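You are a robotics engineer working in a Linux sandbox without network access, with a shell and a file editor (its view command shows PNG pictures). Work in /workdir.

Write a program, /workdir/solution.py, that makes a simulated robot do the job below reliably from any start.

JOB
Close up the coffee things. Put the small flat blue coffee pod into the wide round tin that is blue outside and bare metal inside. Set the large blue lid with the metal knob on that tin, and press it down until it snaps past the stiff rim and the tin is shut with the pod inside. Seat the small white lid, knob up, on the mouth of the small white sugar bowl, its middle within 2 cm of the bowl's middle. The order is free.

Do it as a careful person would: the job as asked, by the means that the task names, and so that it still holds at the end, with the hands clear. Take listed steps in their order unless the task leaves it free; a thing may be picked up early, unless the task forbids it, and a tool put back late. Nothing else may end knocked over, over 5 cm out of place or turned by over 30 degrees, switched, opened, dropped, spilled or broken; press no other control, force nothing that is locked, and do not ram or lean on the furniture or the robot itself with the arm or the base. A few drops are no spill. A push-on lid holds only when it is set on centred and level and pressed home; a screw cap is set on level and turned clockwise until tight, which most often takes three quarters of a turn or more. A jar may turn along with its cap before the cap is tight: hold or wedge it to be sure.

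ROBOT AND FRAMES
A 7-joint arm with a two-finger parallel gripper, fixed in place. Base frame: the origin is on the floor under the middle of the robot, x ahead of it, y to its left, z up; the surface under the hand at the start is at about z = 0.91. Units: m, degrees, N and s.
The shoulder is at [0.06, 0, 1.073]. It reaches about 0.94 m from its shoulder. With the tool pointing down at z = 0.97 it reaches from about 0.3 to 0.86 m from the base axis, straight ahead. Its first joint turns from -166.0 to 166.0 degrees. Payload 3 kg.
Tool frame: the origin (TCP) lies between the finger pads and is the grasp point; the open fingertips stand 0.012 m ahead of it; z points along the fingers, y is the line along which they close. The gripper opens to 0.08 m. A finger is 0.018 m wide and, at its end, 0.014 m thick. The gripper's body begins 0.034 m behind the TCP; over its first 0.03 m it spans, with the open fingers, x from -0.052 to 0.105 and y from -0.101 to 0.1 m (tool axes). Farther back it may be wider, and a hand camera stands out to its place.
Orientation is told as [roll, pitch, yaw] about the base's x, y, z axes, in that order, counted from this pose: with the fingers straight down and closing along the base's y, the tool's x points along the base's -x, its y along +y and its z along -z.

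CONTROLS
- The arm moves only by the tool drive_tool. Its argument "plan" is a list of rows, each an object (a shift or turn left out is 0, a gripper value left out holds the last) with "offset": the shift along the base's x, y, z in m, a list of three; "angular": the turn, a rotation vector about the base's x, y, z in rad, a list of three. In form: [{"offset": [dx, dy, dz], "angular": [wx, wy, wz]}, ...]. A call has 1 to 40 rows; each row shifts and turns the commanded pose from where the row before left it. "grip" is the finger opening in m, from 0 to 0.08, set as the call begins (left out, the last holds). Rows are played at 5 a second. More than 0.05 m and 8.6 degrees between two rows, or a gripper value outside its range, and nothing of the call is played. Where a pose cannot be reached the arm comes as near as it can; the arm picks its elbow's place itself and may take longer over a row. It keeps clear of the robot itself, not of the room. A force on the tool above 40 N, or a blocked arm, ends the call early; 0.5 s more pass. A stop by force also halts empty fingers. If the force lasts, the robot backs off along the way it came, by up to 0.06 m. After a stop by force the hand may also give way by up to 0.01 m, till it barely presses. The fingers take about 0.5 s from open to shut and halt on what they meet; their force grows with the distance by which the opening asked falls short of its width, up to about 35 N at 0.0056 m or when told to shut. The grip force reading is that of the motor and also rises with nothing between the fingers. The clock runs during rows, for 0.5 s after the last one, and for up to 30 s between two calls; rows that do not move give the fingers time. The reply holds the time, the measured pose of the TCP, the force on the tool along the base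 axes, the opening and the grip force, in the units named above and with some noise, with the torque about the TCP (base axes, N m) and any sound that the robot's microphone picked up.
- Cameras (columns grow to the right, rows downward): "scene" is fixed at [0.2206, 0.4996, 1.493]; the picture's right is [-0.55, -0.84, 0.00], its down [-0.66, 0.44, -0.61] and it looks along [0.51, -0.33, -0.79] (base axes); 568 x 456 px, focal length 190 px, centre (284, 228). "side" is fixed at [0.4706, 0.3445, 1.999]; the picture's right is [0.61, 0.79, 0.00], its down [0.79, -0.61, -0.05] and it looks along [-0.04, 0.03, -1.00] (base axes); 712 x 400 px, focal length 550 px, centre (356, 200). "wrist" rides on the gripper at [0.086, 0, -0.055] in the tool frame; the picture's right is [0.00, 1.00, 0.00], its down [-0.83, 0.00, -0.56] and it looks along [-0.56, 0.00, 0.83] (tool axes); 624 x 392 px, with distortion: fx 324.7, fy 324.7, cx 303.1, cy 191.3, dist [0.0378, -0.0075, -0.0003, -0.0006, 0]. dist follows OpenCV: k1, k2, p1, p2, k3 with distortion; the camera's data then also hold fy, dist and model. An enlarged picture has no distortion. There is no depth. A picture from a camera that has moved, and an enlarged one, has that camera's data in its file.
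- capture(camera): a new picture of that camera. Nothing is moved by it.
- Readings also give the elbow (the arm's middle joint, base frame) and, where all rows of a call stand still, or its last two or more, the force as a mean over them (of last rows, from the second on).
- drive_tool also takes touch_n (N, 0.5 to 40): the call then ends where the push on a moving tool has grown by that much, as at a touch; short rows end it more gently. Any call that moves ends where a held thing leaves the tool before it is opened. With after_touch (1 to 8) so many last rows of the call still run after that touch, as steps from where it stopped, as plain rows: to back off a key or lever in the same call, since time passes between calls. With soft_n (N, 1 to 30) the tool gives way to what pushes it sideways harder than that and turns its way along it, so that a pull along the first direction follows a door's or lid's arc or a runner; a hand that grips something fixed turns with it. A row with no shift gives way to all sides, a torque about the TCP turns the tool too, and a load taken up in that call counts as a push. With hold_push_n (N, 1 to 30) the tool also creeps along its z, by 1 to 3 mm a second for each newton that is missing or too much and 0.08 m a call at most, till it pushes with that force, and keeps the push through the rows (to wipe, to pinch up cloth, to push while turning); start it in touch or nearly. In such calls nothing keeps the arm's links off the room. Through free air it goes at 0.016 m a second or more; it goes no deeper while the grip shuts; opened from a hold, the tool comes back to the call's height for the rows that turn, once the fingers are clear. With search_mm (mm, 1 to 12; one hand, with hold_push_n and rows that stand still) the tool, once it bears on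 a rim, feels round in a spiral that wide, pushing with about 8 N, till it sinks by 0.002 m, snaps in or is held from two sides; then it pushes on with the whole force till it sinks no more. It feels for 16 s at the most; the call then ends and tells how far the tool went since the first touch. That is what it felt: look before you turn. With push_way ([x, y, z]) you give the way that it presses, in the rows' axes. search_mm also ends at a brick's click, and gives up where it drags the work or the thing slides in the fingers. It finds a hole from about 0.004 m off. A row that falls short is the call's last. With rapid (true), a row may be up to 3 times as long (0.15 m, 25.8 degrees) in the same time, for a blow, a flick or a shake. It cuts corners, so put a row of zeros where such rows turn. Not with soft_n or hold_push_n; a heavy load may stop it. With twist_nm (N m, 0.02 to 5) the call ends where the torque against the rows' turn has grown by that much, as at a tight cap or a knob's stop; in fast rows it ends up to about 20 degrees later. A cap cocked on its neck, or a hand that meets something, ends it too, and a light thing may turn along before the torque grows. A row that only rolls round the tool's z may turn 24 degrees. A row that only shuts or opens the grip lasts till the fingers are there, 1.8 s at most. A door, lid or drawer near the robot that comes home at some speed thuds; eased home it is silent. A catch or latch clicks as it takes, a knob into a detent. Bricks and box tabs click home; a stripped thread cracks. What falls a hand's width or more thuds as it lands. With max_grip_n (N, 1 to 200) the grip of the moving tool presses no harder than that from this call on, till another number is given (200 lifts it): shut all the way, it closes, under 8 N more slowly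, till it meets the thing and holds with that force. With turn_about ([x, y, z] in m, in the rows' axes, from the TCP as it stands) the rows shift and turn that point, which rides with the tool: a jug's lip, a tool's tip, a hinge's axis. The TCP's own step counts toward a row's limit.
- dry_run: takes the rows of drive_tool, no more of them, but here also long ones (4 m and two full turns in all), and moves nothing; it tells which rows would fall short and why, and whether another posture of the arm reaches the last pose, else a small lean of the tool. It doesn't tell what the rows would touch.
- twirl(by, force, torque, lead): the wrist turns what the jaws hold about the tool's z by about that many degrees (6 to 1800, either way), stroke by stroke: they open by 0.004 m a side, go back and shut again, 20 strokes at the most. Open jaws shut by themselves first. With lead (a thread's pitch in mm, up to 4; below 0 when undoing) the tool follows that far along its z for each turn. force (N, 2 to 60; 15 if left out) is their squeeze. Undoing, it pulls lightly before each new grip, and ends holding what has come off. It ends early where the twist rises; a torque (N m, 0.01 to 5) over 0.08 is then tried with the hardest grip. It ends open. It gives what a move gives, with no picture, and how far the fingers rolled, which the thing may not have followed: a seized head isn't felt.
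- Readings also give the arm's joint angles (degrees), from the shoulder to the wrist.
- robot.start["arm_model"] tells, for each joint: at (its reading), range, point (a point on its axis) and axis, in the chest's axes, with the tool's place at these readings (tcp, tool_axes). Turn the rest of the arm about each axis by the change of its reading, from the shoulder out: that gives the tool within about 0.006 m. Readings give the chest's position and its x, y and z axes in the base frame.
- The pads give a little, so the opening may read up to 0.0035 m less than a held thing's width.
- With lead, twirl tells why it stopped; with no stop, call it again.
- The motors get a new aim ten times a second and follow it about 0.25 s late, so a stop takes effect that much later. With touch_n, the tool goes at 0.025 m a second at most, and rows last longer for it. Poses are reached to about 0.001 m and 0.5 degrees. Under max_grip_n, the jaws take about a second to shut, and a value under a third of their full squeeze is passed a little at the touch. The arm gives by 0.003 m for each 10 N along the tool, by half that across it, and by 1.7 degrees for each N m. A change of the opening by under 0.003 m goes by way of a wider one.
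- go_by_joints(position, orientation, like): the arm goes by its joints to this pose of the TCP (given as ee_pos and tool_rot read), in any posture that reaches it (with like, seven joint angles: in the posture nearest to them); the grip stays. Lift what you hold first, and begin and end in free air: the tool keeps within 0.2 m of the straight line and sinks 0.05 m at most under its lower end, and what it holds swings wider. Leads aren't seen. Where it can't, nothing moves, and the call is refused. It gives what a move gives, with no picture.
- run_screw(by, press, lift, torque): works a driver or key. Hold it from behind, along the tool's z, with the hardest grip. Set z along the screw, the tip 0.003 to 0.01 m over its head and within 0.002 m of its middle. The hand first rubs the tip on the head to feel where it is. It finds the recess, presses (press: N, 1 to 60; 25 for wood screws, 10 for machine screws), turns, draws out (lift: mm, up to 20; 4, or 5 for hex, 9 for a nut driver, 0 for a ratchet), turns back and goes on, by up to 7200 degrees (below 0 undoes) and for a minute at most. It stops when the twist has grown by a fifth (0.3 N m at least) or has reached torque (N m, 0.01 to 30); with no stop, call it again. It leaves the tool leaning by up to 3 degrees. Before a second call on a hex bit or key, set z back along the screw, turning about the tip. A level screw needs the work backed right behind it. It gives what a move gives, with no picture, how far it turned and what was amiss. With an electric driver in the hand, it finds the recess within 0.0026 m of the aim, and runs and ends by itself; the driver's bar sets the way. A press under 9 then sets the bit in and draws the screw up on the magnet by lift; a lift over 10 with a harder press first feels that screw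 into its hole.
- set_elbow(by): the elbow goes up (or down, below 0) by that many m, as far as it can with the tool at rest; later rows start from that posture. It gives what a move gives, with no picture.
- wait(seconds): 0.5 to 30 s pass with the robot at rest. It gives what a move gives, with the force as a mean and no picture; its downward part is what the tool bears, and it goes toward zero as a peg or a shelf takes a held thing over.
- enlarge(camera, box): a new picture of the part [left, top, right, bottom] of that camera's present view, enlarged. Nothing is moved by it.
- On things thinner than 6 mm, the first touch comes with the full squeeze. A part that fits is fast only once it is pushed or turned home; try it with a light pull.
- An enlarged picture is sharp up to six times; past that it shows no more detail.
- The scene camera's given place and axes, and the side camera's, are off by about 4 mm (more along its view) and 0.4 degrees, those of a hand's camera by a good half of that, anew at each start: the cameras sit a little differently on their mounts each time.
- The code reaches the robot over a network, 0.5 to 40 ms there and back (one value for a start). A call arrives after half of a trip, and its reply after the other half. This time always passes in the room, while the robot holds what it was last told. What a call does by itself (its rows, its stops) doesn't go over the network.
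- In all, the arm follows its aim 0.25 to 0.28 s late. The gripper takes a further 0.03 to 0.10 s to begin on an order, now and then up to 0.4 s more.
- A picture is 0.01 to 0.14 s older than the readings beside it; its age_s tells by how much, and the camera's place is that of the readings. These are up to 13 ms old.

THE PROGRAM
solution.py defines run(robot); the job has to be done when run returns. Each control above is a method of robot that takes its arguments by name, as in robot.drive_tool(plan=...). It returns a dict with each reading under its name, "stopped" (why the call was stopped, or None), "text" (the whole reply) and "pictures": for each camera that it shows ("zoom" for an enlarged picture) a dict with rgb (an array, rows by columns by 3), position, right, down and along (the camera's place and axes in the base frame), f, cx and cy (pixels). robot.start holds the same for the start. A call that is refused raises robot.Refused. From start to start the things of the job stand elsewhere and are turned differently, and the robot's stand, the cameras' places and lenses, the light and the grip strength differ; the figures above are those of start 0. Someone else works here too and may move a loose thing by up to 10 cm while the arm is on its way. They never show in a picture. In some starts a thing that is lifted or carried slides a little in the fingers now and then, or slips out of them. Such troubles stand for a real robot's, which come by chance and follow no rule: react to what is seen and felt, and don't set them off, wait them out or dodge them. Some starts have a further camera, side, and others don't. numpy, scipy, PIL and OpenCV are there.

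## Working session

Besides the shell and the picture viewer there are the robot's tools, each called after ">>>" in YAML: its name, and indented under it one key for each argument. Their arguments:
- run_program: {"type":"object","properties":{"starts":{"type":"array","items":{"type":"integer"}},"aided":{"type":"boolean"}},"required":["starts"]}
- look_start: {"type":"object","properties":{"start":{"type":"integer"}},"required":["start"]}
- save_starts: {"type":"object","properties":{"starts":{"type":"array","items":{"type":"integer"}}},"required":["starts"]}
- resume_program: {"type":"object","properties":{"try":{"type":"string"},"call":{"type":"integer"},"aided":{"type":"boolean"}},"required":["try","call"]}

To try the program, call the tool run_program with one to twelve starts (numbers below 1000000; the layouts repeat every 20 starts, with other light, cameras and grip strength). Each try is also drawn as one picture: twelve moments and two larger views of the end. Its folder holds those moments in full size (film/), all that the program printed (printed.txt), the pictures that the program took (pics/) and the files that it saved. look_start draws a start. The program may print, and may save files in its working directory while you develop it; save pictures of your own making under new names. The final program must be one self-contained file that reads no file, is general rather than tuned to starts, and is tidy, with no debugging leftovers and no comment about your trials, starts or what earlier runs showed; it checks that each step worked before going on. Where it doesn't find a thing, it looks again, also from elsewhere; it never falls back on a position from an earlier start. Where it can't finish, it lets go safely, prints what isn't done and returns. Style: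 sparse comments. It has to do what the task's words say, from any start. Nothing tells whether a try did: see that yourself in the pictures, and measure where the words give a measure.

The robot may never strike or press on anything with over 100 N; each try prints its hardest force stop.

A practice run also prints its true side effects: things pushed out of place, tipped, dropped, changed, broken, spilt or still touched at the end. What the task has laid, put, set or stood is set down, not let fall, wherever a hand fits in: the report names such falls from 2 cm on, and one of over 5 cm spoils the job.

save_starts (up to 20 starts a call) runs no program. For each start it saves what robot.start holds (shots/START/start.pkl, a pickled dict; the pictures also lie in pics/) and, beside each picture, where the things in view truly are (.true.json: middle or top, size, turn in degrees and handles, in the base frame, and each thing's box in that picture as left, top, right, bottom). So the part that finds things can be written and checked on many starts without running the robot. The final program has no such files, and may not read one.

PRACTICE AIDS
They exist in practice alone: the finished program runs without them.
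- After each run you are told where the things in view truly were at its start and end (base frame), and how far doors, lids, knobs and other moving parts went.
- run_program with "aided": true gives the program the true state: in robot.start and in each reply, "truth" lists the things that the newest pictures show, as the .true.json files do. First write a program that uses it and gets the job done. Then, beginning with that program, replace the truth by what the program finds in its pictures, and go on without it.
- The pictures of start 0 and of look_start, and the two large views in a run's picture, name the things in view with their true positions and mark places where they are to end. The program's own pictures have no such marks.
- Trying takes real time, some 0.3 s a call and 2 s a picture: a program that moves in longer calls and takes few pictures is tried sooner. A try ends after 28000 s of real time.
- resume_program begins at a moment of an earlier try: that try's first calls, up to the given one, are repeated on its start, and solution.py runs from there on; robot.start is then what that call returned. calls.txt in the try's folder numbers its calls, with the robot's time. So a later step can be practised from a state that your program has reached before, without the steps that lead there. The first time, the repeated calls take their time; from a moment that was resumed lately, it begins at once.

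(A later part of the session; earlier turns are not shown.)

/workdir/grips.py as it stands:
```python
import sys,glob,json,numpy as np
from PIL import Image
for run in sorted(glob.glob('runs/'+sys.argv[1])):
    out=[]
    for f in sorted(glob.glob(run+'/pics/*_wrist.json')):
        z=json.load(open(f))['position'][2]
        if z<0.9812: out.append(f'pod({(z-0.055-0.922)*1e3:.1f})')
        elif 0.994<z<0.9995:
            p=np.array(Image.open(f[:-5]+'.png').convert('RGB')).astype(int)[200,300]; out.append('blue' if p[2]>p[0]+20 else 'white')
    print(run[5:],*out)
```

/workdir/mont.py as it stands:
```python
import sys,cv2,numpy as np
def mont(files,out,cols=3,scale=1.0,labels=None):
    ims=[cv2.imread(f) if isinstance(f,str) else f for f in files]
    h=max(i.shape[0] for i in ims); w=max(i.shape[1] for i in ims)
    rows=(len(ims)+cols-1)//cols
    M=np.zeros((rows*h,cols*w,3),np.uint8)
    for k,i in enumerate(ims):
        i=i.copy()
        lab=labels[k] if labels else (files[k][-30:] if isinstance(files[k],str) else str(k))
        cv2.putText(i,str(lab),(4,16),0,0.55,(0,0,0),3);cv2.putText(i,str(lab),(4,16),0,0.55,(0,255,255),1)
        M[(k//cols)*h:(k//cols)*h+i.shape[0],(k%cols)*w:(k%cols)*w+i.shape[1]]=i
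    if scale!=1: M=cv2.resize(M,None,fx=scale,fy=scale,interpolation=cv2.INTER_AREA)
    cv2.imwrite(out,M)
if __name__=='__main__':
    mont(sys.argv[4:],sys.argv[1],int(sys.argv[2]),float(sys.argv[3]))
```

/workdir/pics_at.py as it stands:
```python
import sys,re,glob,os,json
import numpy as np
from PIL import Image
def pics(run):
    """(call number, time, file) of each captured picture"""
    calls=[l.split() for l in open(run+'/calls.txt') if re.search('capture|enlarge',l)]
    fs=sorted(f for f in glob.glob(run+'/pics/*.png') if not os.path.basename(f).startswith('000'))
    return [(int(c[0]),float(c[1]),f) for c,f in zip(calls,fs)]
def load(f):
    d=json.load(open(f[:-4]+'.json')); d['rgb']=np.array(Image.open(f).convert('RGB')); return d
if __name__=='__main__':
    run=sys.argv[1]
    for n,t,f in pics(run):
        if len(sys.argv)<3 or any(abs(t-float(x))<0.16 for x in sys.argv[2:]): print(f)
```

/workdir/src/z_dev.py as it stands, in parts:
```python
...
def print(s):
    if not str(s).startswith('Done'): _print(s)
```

View /workdir/runs/030_start218/film.png

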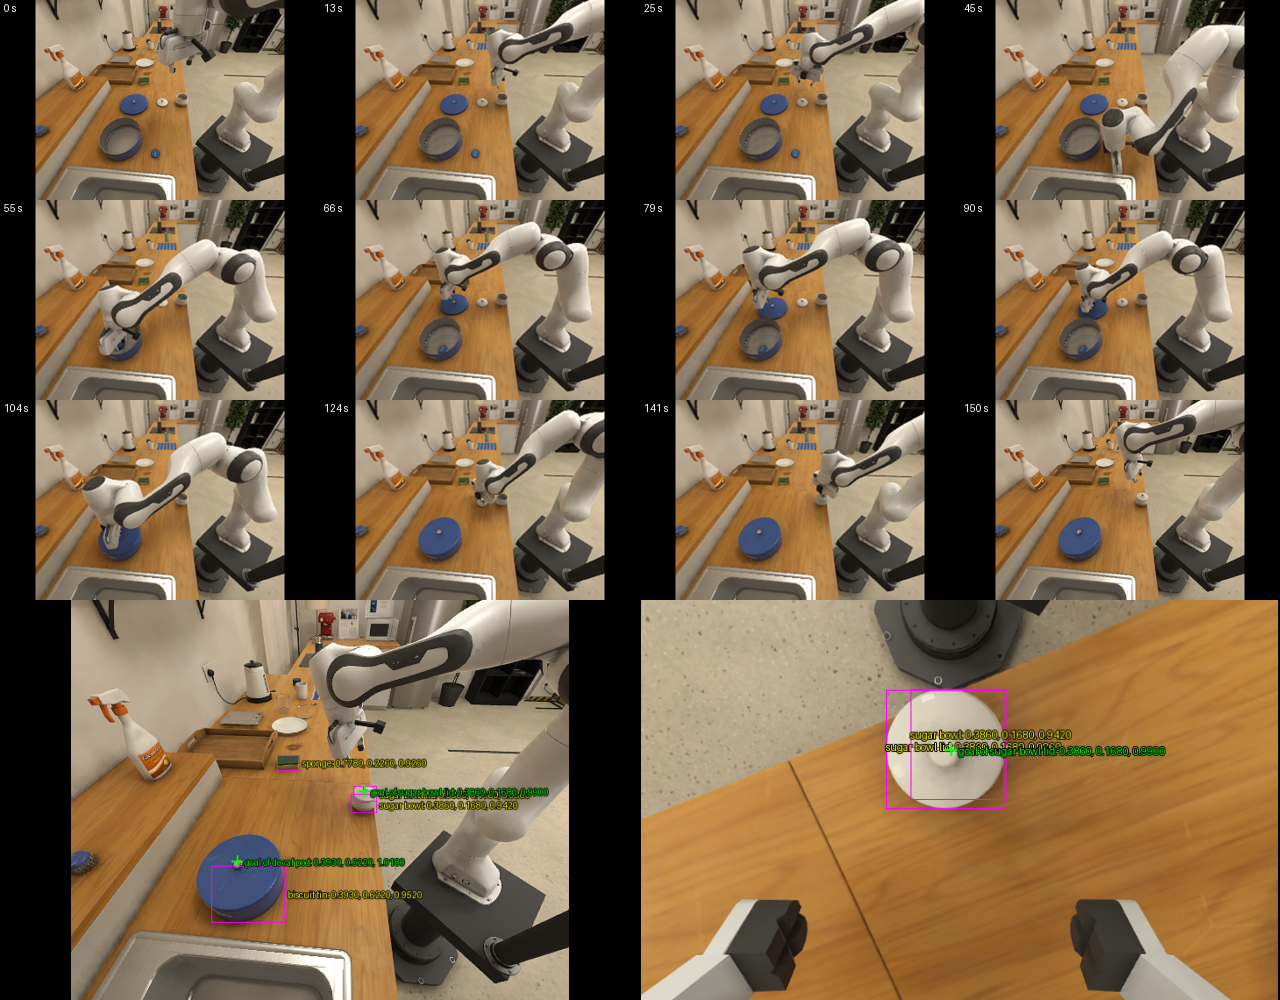

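>>> run_program:
  starts: [31400,31401,31402,31403,31404,31405,31406,31407,31408,31409,31410,31411]

```text
start 31400: the program ran to its end; ended at 132 s after 130 calls; force stops 0; side effects: none; picture: runs/031_start31400/film.png
truly, at the start (base frame, m): decaf pod middle [0.338, 0.314, 0.915], turned 38.0 degrees; biscuit tin middle [0.416, 0.594, 0.952], turned 74.0 degrees; sugar bowl lid middle [0.479, 0.3, 0.928], turned -130.0 degrees; sugar bowl middle [0.378, 0.2, 0.942], turned 160.0 degrees
truly, at the end (base frame, m): decaf pod middle [0.377, 0.625, 0.919], turned 109.0 degrees; biscuit tin middle [0.415, 0.595, 0.952], turned 74.0 degrees; sugar bowl lid middle [0.379, 0.2, 0.986], turned -134.0 degrees; sugar bowl middle [0.378, 0.2, 0.942], turned 160.0 degrees; lid middle [0.415, 0.595, 0.997], turned -111.0 degrees; sponge middle [0.778, 0.226, 0.926]
truly, parts that move: tap lever turns from 0 (shut) to 40 (open) degrees: -0 at the start, -0 to -0 on the way, -0 at the end
Done: pod in the tin
Done: tin shut
Done: lid on the sugar bowl

start 31401: the program ran to its end; ended at 122 s after 128 calls; force stops 0; side effects: none; picture: runs/031_start31401/film.png
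truly, at the start (base frame, m): decaf pod middle [0.255, 0.347, 0.915], turned 109.0 degrees; biscuit tin middle [0.461, 0.535, 0.952], turned -149.0 degrees; sugar bowl lid middle [0.452, 0.094, 0.928], turned 31.0 degrees; sugar bowl middle [0.375, 0.228, 0.942], turned 13.0 degrees
truly, at the end (base frame, m): decaf pod middle [0.425, 0.571, 0.919], turned 91.0 degrees; biscuit tin middle [0.462, 0.536, 0.952], turned -149.0 degrees; sugar bowl lid middle [0.375, 0.229, 0.986], turned 51.0 degrees; sugar bowl middle [0.375, 0.228, 0.942], turned 13.0 degrees; lid middle [0.461, 0.535, 0.997], turned -111.0 degrees; sponge middle [0.813, 0.191, 0.926]
truly, parts that move: tap lever turns from 0 (shut) to 40 (open) degrees: -0 at the start, -0 to -0 on the way, -0 at the end
Done: pod in the tin
Done: tin shut
Done: lid on the sugar bowl

start 31402: the program ran to its end; ended at 219 s after 250 calls; force stops 0; side effects: none; picture: runs/031_start31402/film.png
truly, at the start (base frame, m): decaf pod middle [0.278, 0.269, 0.915], turned 10.0 degrees; biscuit tin middle [0.329, 0.608, 0.952], turned -42.0 degrees; sugar bowl lid middle [0.488, 0.165, 0.928], turned 107.0 degrees; sugar bowl middle [0.308, 0.373, 0.942], turned -141.0 degrees; lid middle [0.573, 0.333, 0.927], turned -135.0 degrees
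truly, at the end (base frame, m): decaf pod middle [0.287, 0.635, 0.919], turned -26.0 degrees; biscuit tin middle [0.329, 0.608, 0.952], turned -42.0 degrees; sugar bowl lid middle [0.309, 0.372, 0.986], turned 128.0 degrees; sugar bowl middle [0.308, 0.373, 0.942], turned -141.0 degrees; lid middle [0.329, 0.608, 0.997], turned -102.0 degrees
truly, parts that move: sink unit cupboard door turns from 0 (shut) to 94 (open) degrees: 0 at the start, 0 to 0 on the way, 0 at the end; tap lever turns from 0 (shut) to 40 (open) degrees: -0 at the start, -0 to -0 on the way, -0 at the end; tap spout turns from 0 (shut) to 60 (open) degrees: 0 at the start, 0 to 0 on the way, 0 at the end
Setback: it slipped out of the fingers
Freeing the hand: stopped in row 3: the held thing left the tool; the commanded pose is now the measured one
Setback: it slipped out of the fingers
Freeing the hand: stopped in row 3: the held thing left the tool; the commanded pose is now the measured one
Setback: it slipped out of the fingers
Setback: it slipped out of the fingers
Setback: it slipped out of the fingers
Done: pod in the tin
Done: tin shut
Done: lid on the sugar bowl

start 31403: the program ran to its end; ended at 130 s after 135 calls; force stops 0; side effects: none; picture: runs/031_start31403/film.png
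truly, at the start (base frame, m): decaf pod middle [0.375, 0.706, 0.915], turned 136.0 degrees; biscuit tin middle [0.45, 0.561, 0.952], turned -130.0 degrees; sugar bowl lid middle [0.467, 0.148, 0.928], turned 98.0 degrees; sugar bowl middle [0.506, 0.332, 0.942], turned 162.0 degrees; lid middle [0.689, 0.449, 0.927], turned -135.0 degrees
truly, at the end (base frame, m): decaf pod middle [0.416, 0.594, 0.919], turned -166.0 degrees; biscuit tin middle [0.451, 0.562, 0.952], turned -130.0 degrees; sugar bowl lid middle [0.506, 0.332, 0.986], turned 113.0 degrees; sugar bowl middle [0.506, 0.332, 0.942], turned 162.0 degrees; lid middle [0.451, 0.562, 0.999], turned -117.0 degrees; sponge middle [0.778, 0.226, 0.926]
truly, parts that move: spray bottle trigger turns from 0 (shut) to 20 (open) degrees: -0 at the start, -0 to -0 on the way, -0 at the end; tap lever turns from 0 (shut) to 40 (open) degrees: -0 at the start, -0 to -0 on the way, -0 at the end; tap spout turns from 0 (shut) to 60 (open) degrees: 0 at the start, 0 to 0 on the way, 0 at the end
Done: pod in the tin
Done: tin shut
Done: lid on the sugar bowl

start 31404: the program ran to its end; ended at 159 s after 173 calls; force stops 0; side effects: none; picture: runs/031_start31404/film.png
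truly, at the start (base frame, m): decaf pod middle [0.192, 0.328, 0.915], turned 46.0 degrees; biscuit tin middle [0.332, 0.577, 0.952], turned 131.0 degrees; sugar bowl lid middle [0.514, 0.162, 0.928], turned -65.0 degrees; sugar bowl middle [0.356, 0.331, 0.942], turned -18.0 degrees
truly, at the end (base frame, m): decaf pod middle [0.29, 0.607, 0.919], turned 83.0 degrees; biscuit tin middle [0.332, 0.578, 0.952], turned 131.0 degrees; sugar bowl lid middle [0.356, 0.331, 0.986], turned -40.0 degrees; sugar bowl middle [0.356, 0.331, 0.942], turned -18.0 degrees; lid middle [0.332, 0.579, 0.997], turned -107.0 degrees
truly, parts that move: spray bottle trigger turns from 0 (shut) to 20 (open) degrees: -0 at the start, -0 to -0 on the way, -0 at the end; sink unit cupboard door turns from 0 (shut) to 94 (open) degrees: 0 at the start, 0 to 0 on the way, 0 at the end; tap lever turns from 0 (shut) to 40 (open) degrees: -0 at the start, -0 to -0 on the way, -0 at the end; tap spout turns from 0 (shut) to 60 (open) degrees: 0 at the start, 0 to 0 on the way, 0 at the end
Setback: the pod is not where it should be
Setback: it slipped out of the fingers
Done: pod in the tin
Done: tin shut
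Done: lid on the sugar bowl

start 31405: the program ran to its end; ended at 120 s after 126 calls; force stops 0; side effects: none; picture: runs/031_start31405/film.png
truly, at the start (base frame, m): decaf pod middle [0.493, 0.274, 0.915], turned -127.0 degrees; biscuit tin middle [0.76, 0.195, 0.952], turned 86.0 degrees; sugar bowl lid middle [0.586, -0.125, 0.928], turned 1.0 degrees; sugar bowl middle [0.558, 0.158, 0.942], turned 118.0 degrees
truly, at the end (base frame, m): decaf pod middle [0.752, 0.242, 0.919], turned -113.0 degrees; biscuit tin middle [0.762, 0.194, 0.952], turned 86.0 degrees; sugar bowl lid middle [0.557, 0.158, 0.986], turned 31.0 degrees; sugar bowl middle [0.558, 0.158, 0.942], turned 118.0 degrees; lid middle [0.762, 0.194, 0.997], turned -164.0 degrees
truly, parts that move: tap lever turns from 0 (shut) to 40 (open) degrees: -0 at the start, -0 to -0 on the way, -0 at the end; tap spout turns from 0 (shut) to 60 (open) degrees: 0 at the start, 0 to 0 on the way, 0 at the end
Done: pod in the tin
Done: tin shut
Done: lid on the sugar bowl

start 31406: the program ran to its end; ended at 124 s after 130 calls; force stops 0; side effects: none; picture: runs/031_start31406/film.png
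truly, at the start (base frame, m): decaf pod middle [0.215, 0.392, 0.915], turned -26.0 degrees; biscuit tin middle [0.414, 0.644, 0.952], turned -32.0 degrees; sugar bowl lid middle [0.467, 0.185, 0.928], turned -34.0 degrees; sugar bowl middle [0.339, 0.286, 0.942], turned -43.0 degrees
truly, at the end (base frame, m): decaf pod middle [0.373, 0.673, 0.919], turned -82.0 degrees; biscuit tin middle [0.414, 0.643, 0.952], turned -33.0 degrees; sugar bowl lid middle [0.34, 0.286, 0.986], turned -15.0 degrees; sugar bowl middle [0.339, 0.286, 0.942], turned -43.0 degrees; lid middle [0.414, 0.643, 0.997], turned -114.0 degrees
truly, parts that move: tap spout turns from 0 (shut) to 60 (open) degrees: 0 at the start, 0 to 0 on the way, 0 at the end; tap lever turns from 0 (shut) to 40 (open) degrees: -0 at the start, -0 to -0 on the way, -0 at the end
Done: pod in the tin
Done: tin shut
Done: lid on the sugar bowl

start 31407: the program ran to its end; ended at 128 s after 129 calls; force stops 0; side effects: none; picture: runs/031_start31407/film.png
truly, at the start (base frame, m): decaf pod middle [0.19, 0.421, 0.915], turned 109.0 degrees; biscuit tin middle [0.344, 0.551, 0.952], turned 47.0 degrees; sugar bowl lid middle [0.561, 0.144, 0.928], turned 153.0 degrees; sugar bowl middle [0.326, 0.299, 0.942], turned 63.0 degrees
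truly, at the end (base frame, m): decaf pod middle [0.304, 0.58, 0.919], turned 79.0 degrees; biscuit tin middle [0.345, 0.552, 0.952], turned 48.0 degrees; sugar bowl lid middle [0.326, 0.298, 0.986], turned -179.0 degrees; sugar bowl middle [0.326, 0.299, 0.942], turned 64.0 degrees; lid middle [0.344, 0.552, 0.997], turned -107.0 degrees
truly, parts that move: tap lever turns from 0 (shut) to 40 (open) degrees: -0 at the start, -0 to -0 on the way, -0 at the end; tap spout turns from 0 (shut) to 60 (open) degrees: 0 at the start, 0 to 0 on the way, 0 at the end
Done: pod in the tin
Done: tin shut
Done: lid on the sugar bowl

start 31408: the program ran to its end; ended at 124 s after 127 calls; force stops 0; side effects: none; picture: runs/031_start31408/film.png
truly, at the start (base frame, m): decaf pod middle [0.246, 0.392, 0.915], turned 134.0 degrees; biscuit tin middle [0.358, 0.602, 0.952], turned -71.0 degrees; sugar bowl lid middle [0.436, 0.198, 0.928], turned 37.0 degrees; sugar bowl middle [0.282, 0.288, 0.942], turned -1.0 degrees
truly, at the end (base frame, m): decaf pod middle [0.317, 0.627, 0.919], turned -156.0 degrees; biscuit tin middle [0.358, 0.602, 0.952], turned -71.0 degrees; sugar bowl lid middle [0.283, 0.287, 0.986], turned 58.0 degrees; sugar bowl middle [0.282, 0.288, 0.942], turned -1.0 degrees; lid middle [0.358, 0.602, 0.997], turned -106.0 degrees
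truly, parts that move: tap spout turns from 0 (shut) to 60 (open) degrees: 0 at the start, 0 to 0 on the way, 0 at the end; tap lever turns from 0 (shut) to 40 (open) degrees: -0 at the start, -0 to -0 on the way, -0 at the end
Done: pod in the tin
Done: tin shut
Done: lid on the sugar bowl

start 31409: the program ran to its end; ended at 126 s after 125 calls; force stops 0; side effects: none; picture: runs/031_start31409/film.png
truly, at the start (base frame, m): decaf pod middle [0.286, 0.33, 0.915], turned 134.0 degrees; biscuit tin middle [0.336, 0.524, 0.952], turned -119.0 degrees; sugar bowl lid middle [0.389, 0.151, 0.928], turned 4.0 degrees; sugar bowl middle [0.141, 0.381, 0.942], turned -126.0 degrees
truly, at the end (base frame, m): decaf pod middle [0.298, 0.553, 0.919], turned 60.0 degrees; biscuit tin middle [0.336, 0.524, 0.952], turned -119.0 degrees; sugar bowl lid middle [0.14, 0.381, 0.986], turned 53.0 degrees; sugar bowl middle [0.141, 0.381, 0.942], turned -126.0 degrees; lid middle [0.336, 0.524, 0.999], turned -110.0 degrees
truly, parts that move: tap lever turns from 0 (shut) to 40 (open) degrees: -0 at the start, -0 to -0 on the way, -0 at the end
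Done: pod in the tin
Done: tin shut
Done: lid on the sugar bowl

start 31410: the program ran to its end; ended at 123 s after 134 calls; force stops 0; side effects: none; picture: runs/031_start31410/film.png
truly, at the start (base frame, m): decaf pod middle [0.207, 0.496, 0.915], turned 47.0 degrees; biscuit tin middle [0.439, 0.595, 0.952], turned -130.0 degrees; sugar bowl lid middle [0.373, 0.12, 0.928], turned 138.0 degrees; sugar bowl middle [0.245, 0.245, 0.942], turned -46.0 degrees
truly, at the end (base frame, m): decaf pod middle [0.401, 0.626, 0.919], turned 13.0 degrees; biscuit tin middle [0.439, 0.595, 0.952], turned -130.0 degrees; sugar bowl lid middle [0.245, 0.244, 0.986], turned 165.0 degrees; sugar bowl middle [0.245, 0.245, 0.942], turned -46.0 degrees; lid middle [0.439, 0.595, 0.999], turned -117.0 degrees
truly, parts that move: tap spout turns from 0 (shut) to 60 (open) degrees: 0 at the start, 0 to 0 on the way, 0 at the end; tap lever turns from 0 (shut) to 40 (open) degrees: -0 at the start, -0 to -0 on the way, -0 at the end
Done: pod in the tin
Done: tin shut
Done: lid on the sugar bowl

start 31411: the program ran to its end; ended at 123 s after 128 calls; force stops 0; side effects: none; picture: runs/031_start31411/film.png
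truly, at the start (base frame, m): decaf pod middle [0.171, 0.471, 0.915], turned -9.0 degrees; biscuit tin middle [0.437, 0.578, 0.952], turned -160.0 degrees; sugar bowl lid middle [0.43, 0.171, 0.928], turned 158.0 degrees; sugar bowl middle [0.31, 0.377, 0.942], turned -152.0 degrees
truly, at the end (base frame, m): decaf pod middle [0.397, 0.608, 0.919], turned -67.0 degrees; biscuit tin middle [0.437, 0.579, 0.952], turned -160.0 degrees; sugar bowl lid middle [0.311, 0.377, 0.986], turned -174.0 degrees; sugar bowl middle [0.31, 0.377, 0.942], turned -152.0 degrees; lid middle [0.437, 0.579, 0.998], turned -113.0 degrees
truly, parts that move: tap lever turns from 0 (shut) to 40 (open) degrees: -0 at the start, -0 to -0 on the way, -0 at the end
Done: pod in the tin
Done: tin shut
Done: lid on the sugar bowl
```

>>> run_program:
  starts: [31412,31413,31414,31415,31416,31417,31418,31419,777001,777003,777005,777015]

```text
start 31412: the program ran to its end; ended at 129 s after 125 calls; force stops 0; side effects: none; picture: runs/032_start31412/film.png
truly, at the start (base frame, m): decaf pod middle [0.425, 0.392, 0.915], turned -17.0 degrees; biscuit tin middle [0.424, 0.674, 0.952], turned 31.0 degrees; sugar bowl lid middle [0.44, 0.202, 0.928], turned -117.0 degrees; sugar bowl middle [0.304, 0.304, 0.942], turned 4.0 degrees
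truly, at the end (base frame, m): decaf pod middle [0.388, 0.698, 0.919], turned -64.0 degrees; biscuit tin middle [0.424, 0.673, 0.952], turned 31.0 degrees; sugar bowl lid middle [0.305, 0.304, 0.986], turned -98.0 degrees; sugar bowl middle [0.304, 0.304, 0.942], turned 4.0 degrees; lid middle [0.424, 0.673, 0.998], turned -110.0 degrees
truly, parts that move: tap spout turns from 0 (shut) to 60 (open) degrees: 0 at the start, 0 to 0 on the way, 0 at the end; tap lever turns from 0 (shut) to 40 (open) degrees: -0 at the start, -0 to -0 on the way, -0 at the end
Done: pod in the tin
Done: tin shut
Done: lid on the sugar bowl

start 31413: the program ran to its end; ended at 139 s after 146 calls; force stops 0; side effects: none; picture: runs/032_start31413/film.png
truly, at the start (base frame, m): decaf pod middle [0.247, 0.346, 0.915], turned 161.0 degrees; biscuit tin middle [0.426, 0.612, 0.952], turned -43.0 degrees; sugar bowl lid middle [0.394, 0.322, 0.928], turned 17.0 degrees; sugar bowl middle [0.172, 0.431, 0.942], turned -103.0 degrees; tap spout middle [0.182, 0.91, 1.182], turned to 0.0 degrees (shut 0.0, open 60.0)
truly, at the end (base frame, m): decaf pod middle [0.387, 0.642, 0.919], turned 76.0 degrees; biscuit tin middle [0.426, 0.612, 0.952], turned -43.0 degrees; sugar bowl lid middle [0.172, 0.43, 0.986], turned 53.0 degrees; sugar bowl middle [0.172, 0.431, 0.942], turned -103.0 degrees; lid middle [0.426, 0.612, 0.998], turned -106.0 degrees; tap spout middle [0.182, 0.91, 1.182], turned to 0.0 degrees (shut 0.0, open 60.0)
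truly, parts that move: tap spout turns from 0 (shut) to 60 (open) degrees: 0 at the start, 0 to 0 on the way, 0 at the end; tap lever turns from 0 (shut) to 40 (open) degrees: -0 at the start, -0 to -0 on the way, -0 at the end
Setback: the white lid is not where it should be
Done: pod in the tin
Done: tin shut
Done: lid on the sugar bowl

start 31414: the program ran to its end; ended at 116 s after 120 calls; force stops 0; side effects: none; picture: runs/032_start31414/film.png
truly, at the start (base frame, m): decaf pod middle [0.204, 0.538, 0.915], turned 174.0 degrees; biscuit tin middle [0.412, 0.623, 0.952], turned -175.0 degrees; sugar bowl lid middle [0.453, 0.122, 0.928], turned -165.0 degrees; sugar bowl middle [0.324, 0.294, 0.942], turned -18.0 degrees; lid middle [0.576, 0.335, 0.927], turned -135.0 degrees
truly, at the end (base frame, m): decaf pod middle [0.374, 0.652, 0.919], turned 140.0 degrees; biscuit tin middle [0.413, 0.624, 0.952], turned -175.0 degrees; sugar bowl lid middle [0.323, 0.295, 0.986], turned -145.0 degrees; sugar bowl middle [0.324, 0.294, 0.942], turned -18.0 degrees; lid middle [0.412, 0.624, 0.997], turned -109.0 degrees
truly, parts that move: tap spout turns from 0 (shut) to 60 (open) degrees: 0 at the start, 0 to 0 on the way, 0 at the end; tap lever turns from 0 (shut) to 40 (open) degrees: -0 at the start, -0 to -0 on the way, -0 at the end
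Done: pod in the tin
Done: tin shut
Done: lid on the sugar bowl

start 31415: the program ran to its end; ended at 196 s after 222 calls; force stops 0; side effects: none; picture: runs/032_start31415/film.png
truly, at the start (base frame, m): decaf pod middle [0.368, 0.145, 0.915], turned -25.0 degrees; biscuit tin middle [0.816, 0.153, 0.952], turned 121.0 degrees; sugar bowl lid middle [0.452, -0.02, 0.928], turned 142.0 degrees; sugar bowl middle [0.576, -0.067, 0.942], turned -99.0 degrees; sponge middle [0.66, -0.39, 0.926]
truly, at the end (base frame, m): decaf pod middle [0.759, 0.162, 0.919], turned -40.0 degrees; biscuit tin middle [0.764, 0.114, 0.952], turned 115.0 degrees; sugar bowl lid middle [0.577, -0.068, 0.986], turned 131.0 degrees; sugar bowl middle [0.576, -0.068, 0.942], turned -99.0 degrees; lid middle [0.763, 0.114, 0.997], turned -158.0 degrees; sponge middle [0.66, -0.39, 0.926]; spray bottle middle [1.06, -0.15, 1.161], turned -90.0 degrees
truly, parts that move: spray bottle trigger turns from 0 (shut) to 20 (open) degrees: -0 at the start, -0 to -0 on the way, -0 at the end; tap spout turns from 0 (shut) to 60 (open) degrees: 0 at the start, 0 to 0 on the way, 0 at the end; tap lever turns from 0 (shut) to 40 (open) degrees: -0 at the start, -0 to -0 on the way, -0 at the end
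Setback: the pod has slid in the fingers
Setback: the pod lay badly and is put down for a better grip
Done: pod in the tin
Done: tin shut
Done: lid on the sugar bowl

start 31416: the program ran to its end; ended at 133 s after 130 calls; force stops 0; side effects: none; picture: runs/032_start31416/film.png
truly, at the start (base frame, m): decaf pod middle [0.348, 0.427, 0.915], turned 42.0 degrees; biscuit tin middle [0.453, 0.642, 0.952], turned 152.0 degrees; sugar bowl lid middle [0.462, 0.209, 0.928], turned 61.0 degrees; sugar bowl middle [0.329, 0.312, 0.942], turned -28.0 degrees; lid middle [0.658, 0.347, 0.927], turned -135.0 degrees
truly, at the end (base frame, m): decaf pod middle [0.417, 0.671, 0.919], turned -145.0 degrees; biscuit tin middle [0.452, 0.642, 0.952], turned 152.0 degrees; sugar bowl lid middle [0.329, 0.312, 0.986], turned 80.0 degrees; sugar bowl middle [0.329, 0.312, 0.942], turned -28.0 degrees; lid middle [0.452, 0.642, 0.997], turned -111.0 degrees
truly, parts that move: tap spout turns from 0 (shut) to 60 (open) degrees: 0 at the start, 0 to 0 on the way, 0 at the end; tap lever turns from 0 (shut) to 40 (open) degrees: -0 at the start, -0 to -0 on the way, -0 at the end
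Done: pod in the tin
Done: tin shut
Done: lid on the sugar bowl

start 31417: the program ran to its end; ended at 166 s after 180 calls; force stops 0; side effects: none; picture: runs/032_start31417/film.png
truly, at the start (base frame, m): decaf pod middle [0.118, 0.459, 0.915], turned -71.0 degrees; biscuit tin middle [0.418, 0.652, 0.952], turned 69.0 degrees; sugar bowl lid middle [0.353, 0.224, 0.928], turned -148.0 degrees; sugar bowl middle [0.3, 0.383, 0.942], turned 44.0 degrees
truly, at the end (base frame, m): decaf pod middle [0.379, 0.677, 0.919], turned -47.0 degrees; biscuit tin middle [0.418, 0.649, 0.952], turned 69.0 degrees; sugar bowl lid middle [0.3, 0.383, 0.986], turned -117.0 degrees; sugar bowl middle [0.3, 0.383, 0.942], turned 44.0 degrees; lid middle [0.418, 0.649, 0.998], turned -109.0 degrees
truly, parts that move: tap spout turns from 0 (shut) to 60 (open) degrees: 0 at the start, 0 to 0 on the way, 0 at the end; spray bottle trigger turns from 0 (shut) to 20 (open) degrees: -0 at the start, -0 to -0 on the way, -0 at the end; tap lever turns from 0 (shut) to 40 (open) degrees: -0 at the start, -0 to -0 on the way, -0 at the end
Setback: the hand met something on its way to the pod
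Setback: it slipped out of the fingers
Done: pod in the tin
Done: tin shut
Done: lid on the sugar bowl

start 31418: the program ran to its end; ended at 120 s after 124 calls; force stops 0; side effects: none; picture: runs/032_start31418/film.png
truly, at the start (base frame, m): decaf pod middle [0.231, 0.531, 0.915], turned -50.0 degrees; biscuit tin middle [0.392, 0.621, 0.952], turned -160.0 degrees; sugar bowl lid middle [0.477, 0.271, 0.928], turned -43.0 degrees; sugar bowl middle [0.386, 0.168, 0.942], turned 158.0 degrees; lid middle [0.597, 0.435, 0.927], turned -135.0 degrees
truly, at the end (base frame, m): decaf pod middle [0.354, 0.651, 0.919], turned -63.0 degrees; biscuit tin middle [0.391, 0.622, 0.952], turned -160.0 degrees; sugar bowl lid middle [0.387, 0.168, 0.986], turned -49.0 degrees; sugar bowl middle [0.386, 0.168, 0.942], turned 158.0 degrees; sponge middle [0.778, 0.226, 0.926]
truly, parts that move: tap spout turns from 0 (shut) to 60 (open) degrees: 0 at the start, 0 to 0 on the way, 0 at the end; spray bottle trigger turns from 0 (shut) to 20 (open) degrees: -0 at the start, -0 to -0 on the way, -0 at the end; tap lever turns from 0 (shut) to 40 (open) degrees: -0 at the start, -0 to -0 on the way, -0 at the end
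Done: pod in the tin
Done: tin shut
Done: lid on the sugar bowl

start 31419: the program ran to its end; ended at 193 s after 207 calls; force stops 0; side effects: pod was dropped, not set down; decaf pod was let fall 11 cm into its place; picture: runs/032_start31419/film.png
truly, at the start (base frame, m): decaf pod middle [0.119, 0.536, 0.915], turned -168.0 degrees; biscuit tin middle [0.324, 0.624, 0.952], turned 17.0 degrees; sugar bowl lid middle [0.472, 0.293, 0.928], turned -53.0 degrees; sugar bowl middle [0.18, 0.444, 0.942], turned -72.0 degrees
truly, at the end (base frame, m): decaf pod middle [0.276, 0.658, 0.919], turned 68.0 degrees; biscuit tin middle [0.323, 0.625, 0.952], turned 17.0 degrees; sugar bowl lid middle [0.18, 0.445, 0.986], turned -11.0 degrees; sugar bowl middle [0.18, 0.444, 0.942], turned -72.0 degrees; lid middle [0.323, 0.625, 0.997], turned -113.0 degrees
truly, parts that move: tap lever turns from 0 (shut) to 40 (open) degrees: -0 at the start, -0 to -0 on the way, -0 at the end
Setback: the pod lay badly and is put down for a better grip
Setback: it slipped out of the fingers
Setback: it slipped out of the fingers
Setback: it slipped out of the fingers
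Done: pod in the tin
Done: tin shut
Done: lid on the sugar bowl

start 777001: the program ran to its end; ended at 140 s after 157 calls; force stops 0; side effects: pod was dropped, not set down; decaf pod was let fall 10 cm into its place; picture: runs/032_start777001/film.png
truly, at the start (base frame, m): decaf pod middle [0.255, 0.347, 0.915], turned 109.0 degrees; biscuit tin middle [0.461, 0.535, 0.952], turned -149.0 degrees; sugar bowl lid middle [0.452, 0.094, 0.928], turned 31.0 degrees; sugar bowl middle [0.375, 0.228, 0.942], turned 13.0 degrees; lid middle [0.588, 0.277, 0.927], turned -135.0 degrees
truly, at the end (base frame, m): decaf pod middle [0.408, 0.534, 0.919], turned 165.0 degrees; biscuit tin middle [0.463, 0.536, 0.952], turned -149.0 degrees; sugar bowl lid middle [0.376, 0.228, 0.986], turned 53.0 degrees; sugar bowl middle [0.375, 0.228, 0.942], turned 13.0 degrees; lid middle [0.463, 0.536, 0.998], turned -111.0 degrees; sponge middle [0.813, 0.191, 0.926]
Setback: it slipped out of the fingers
Setback: the white lid is not where it should be
Done: pod in the tin
Done: tin shut
Done: lid on the sugar bowl

start 777003: the program ran to its end; ended at 144 s after 155 calls; force stops 0; side effects: none; picture: runs/032_start777003/film.png
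truly, at the start (base frame, m): decaf pod middle [0.375, 0.706, 0.915], turned 136.0 degrees; biscuit tin middle [0.45, 0.561, 0.952], turned -130.0 degrees; sugar bowl lid middle [0.467, 0.148, 0.928], turned 98.0 degrees; sugar bowl middle [0.506, 0.332, 0.942], turned 162.0 degrees
truly, at the end (base frame, m): decaf pod middle [0.416, 0.597, 0.919], turned -163.0 degrees; biscuit tin middle [0.451, 0.563, 0.952], turned -130.0 degrees; sugar bowl lid middle [0.505, 0.332, 0.986], turned 109.0 degrees; sugar bowl middle [0.506, 0.332, 0.942], turned 162.0 degrees; lid middle [0.451, 0.563, 0.998], turned -117.0 degrees; sponge middle [0.778, 0.226, 0.926]
truly, parts that move: tap lever turns from 0 (shut) to 40 (open) degrees: -0 at the start, -0 to -0 on the way, -0 at the end; tap spout turns from 0 (shut) to 60 (open) degrees: 0 at the start, 0 to 0 on the way, 0 at the end
Setback: the white lid is not where it should be
Done: pod in the tin
Done: tin shut
Done: lid on the sugar bowl

start 777005: the program ran to its end; ended at 131 s after 138 calls; force stops 0; side effects: none; picture: runs/032_start777005/film.png
truly, at the start (base frame, m): decaf pod middle [0.493, 0.274, 0.915], turned -127.0 degrees; biscuit tin middle [0.76, 0.195, 0.952], turned 86.0 degrees; sugar bowl lid middle [0.586, -0.125, 0.928], turned 1.0 degrees; sugar bowl middle [0.558, 0.158, 0.942], turned 118.0 degrees
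truly, at the end (base frame, m): decaf pod middle [0.752, 0.238, 0.919], turned -113.0 degrees; biscuit tin middle [0.761, 0.193, 0.952], turned 86.0 degrees; sugar bowl lid middle [0.556, 0.157, 0.986], turned 29.0 degrees; sugar bowl middle [0.557, 0.158, 0.942], turned 119.0 degrees; lid middle [0.761, 0.193, 0.997], turned -163.0 degrees
truly, parts that move: tap lever turns from 0 (shut) to 40 (open) degrees: -0 at the start, -0 to -0 on the way, -0 at the end
Done: pod in the tin
Done: tin shut
Done: lid on the sugar bowl

start 777015: the program ran to its end; ended at 122 s after 125 calls; force stops 0; side effects: none; picture: runs/032_start777015/film.png
truly, at the start (base frame, m): decaf pod middle [0.368, 0.145, 0.915], turned -25.0 degrees; biscuit tin middle [0.816, 0.153, 0.952], turned 121.0 degrees; sugar bowl lid middle [0.452, -0.02, 0.928], turned 141.0 degrees; sugar bowl middle [0.576, -0.067, 0.942], turned -99.0 degrees
truly, at the end (base frame, m): decaf pod middle [0.81, 0.202, 0.919], turned -58.0 degrees; biscuit tin middle [0.816, 0.153, 0.952], turned 121.0 degrees; sugar bowl lid middle [0.577, -0.067, 0.986], turned 137.0 degrees; sugar bowl middle [0.576, -0.067, 0.942], turned -99.0 degrees; lid middle [0.816, 0.153, 0.998], turned -158.0 degrees; sponge middle [0.66, -0.39, 0.926]; spray bottle middle [1.06, -0.15, 1.161], turned -90.0 degrees
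truly, parts that move: spray bottle trigger turns from 0 (shut) to 20 (open) degrees: -0 at the start, -0 to -0 on the way, -0 at the end; tap spout turns from 0 (shut) to 60 (open) degrees: 0 at the start, 0 to 0 on the way, 0 at the end; tap lever turns from 0 (shut) to 40 (open) degrees: -0 at the start, -0 to -0 on the way, -0 at the end
Done: pod in the tin
Done: tin shut
Done: lid on the sugar bowl
```

```bash
cd /workdir && cat > seq.py <<'E'
import sys,json
from pics_at import pics
for n,t,f in pics(sys.argv[1]):
    if float(sys.argv[2])<=t<=float(sys.argv[3]) and 'wrist' in f: print(n,t,f.split('/')[-1][:3],[round(x,3) for x in json.load(open(f[:-4]+'.json'))['position']],end=' | ')
print()
E
python3 seq.py runs/032_start777001 42 62; echo; python3 seq.py runs/032_start31419 68 92; echo; python3 grips.py '032_start[37]*[19]'; sed -n 44,58p runs/032_start777001/calls.txt | tr '\n' ';'
```

```text
44 43.3 050 [0.245, 0.26, 0.978] | 47 46.0 054 [0.287, 0.361, 1.032] | 52 50.9 059 [0.382, 0.447, 1.26] | 55 51.9 063 [0.382, 0.442, 1.26] | 58 54.3 066 [0.541, 0.252, 1.203] | 61 55.7 069 [0.511, 0.239, 1.067] | 67 60.4 076 [0.511, 0.239, 1.001] | 

66 68.3 077 [0.117, 0.508, 1.139] | 69 72.5 080 [0.206, 0.515, 1.047] | 75 77.5 087 [0.207, 0.516, 0.981] | 79 81.1 092 [0.207, 0.517, 0.977] | 82 83.8 095 [0.221, 0.508, 1.029] | 86 89.8 100 [0.267, 0.518, 1.261] | 89 90.8 103 [0.269, 0.517, 1.258] | 

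032_start31419 pod(-13.1) pod(-17.7) pod(-0.4) blue blue white white
032_start777001 pod(1.1) blue white
44 43.3 s capture;45 44.3 s drive_tool;46 46.0 s drive_tool;47 46.0 s capture;48 48.6 s drive_tool;49 49.4 s drive_tool;50 49.4 s dry_run;51 50.9 s drive_tool;52 50.9 s capture;53 51.0 s dry_run;54 51.9 s drive_tool;55 51.9 s capture;56 51.9 s dry_run;57 54.3 s drive_tool;58 54.3 s capture;
```

```bash
cd /workdir && a=runs/032_start777001/pics; b=runs/032_start31419/pics; python3 mont.py /tmp/m.png 3 0.65 $a/050_wrist.png $a/054_wrist.png $a/059_wrist.png $b/092_wrist.png $b/095_wrist.png $b/100_wrist.png
```

```text
(no output)
```

View /tmp/m.png

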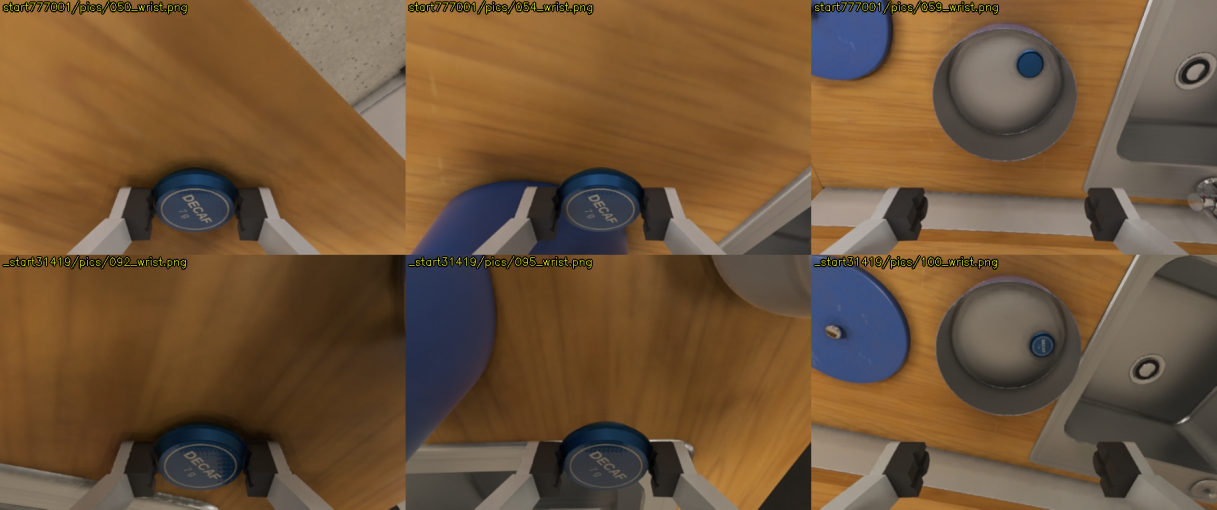

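```bash
cd /workdir && for k in stow_pod shut_tin cover_bowl; do echo -n "$k slips: "; cat runs/0[12]*/log.txt | grep -cE "^\*.*$k\[\] TROUBLE (it slipped|.*left the tool)"; done; echo -n "pod carries: "; cat runs/0[12]*/log.txt | grep -c "pick\['pod'\] -> None"; grep -h "pod_slide" runs/0[12]*/log.txt | awk '$NF>0.0015{printf "%s/%s ", $5,$NF}'; echo; for f in $(grep -lE "stow_pod\[\] TROUBLE (it slipped|.*left the tool)" runs/0[12]*/log.txt); do echo $f; grep -B4 -E "stow_pod\[\] TROUBLE (it slipped|.*left the tool)" $f | grep -E "drive|slide" | cut -c1-150; done; python3 grips.py '03[12]*' | grep "pod.*pod"
```

```text
stow_pod slips: 0
shut_tin slips: 14
cover_bowl slips: 5
pod carries: 100
0.0062/0.0047 0.0058/0.0060 0.005/0.0054 
032_start31415 pod(1.5) pod(-31.8) pod(-37.4) pod(0.4) blue white
032_start31419 pod(-13.1) pod(-17.7) pod(-0.4) blue blue white white
```

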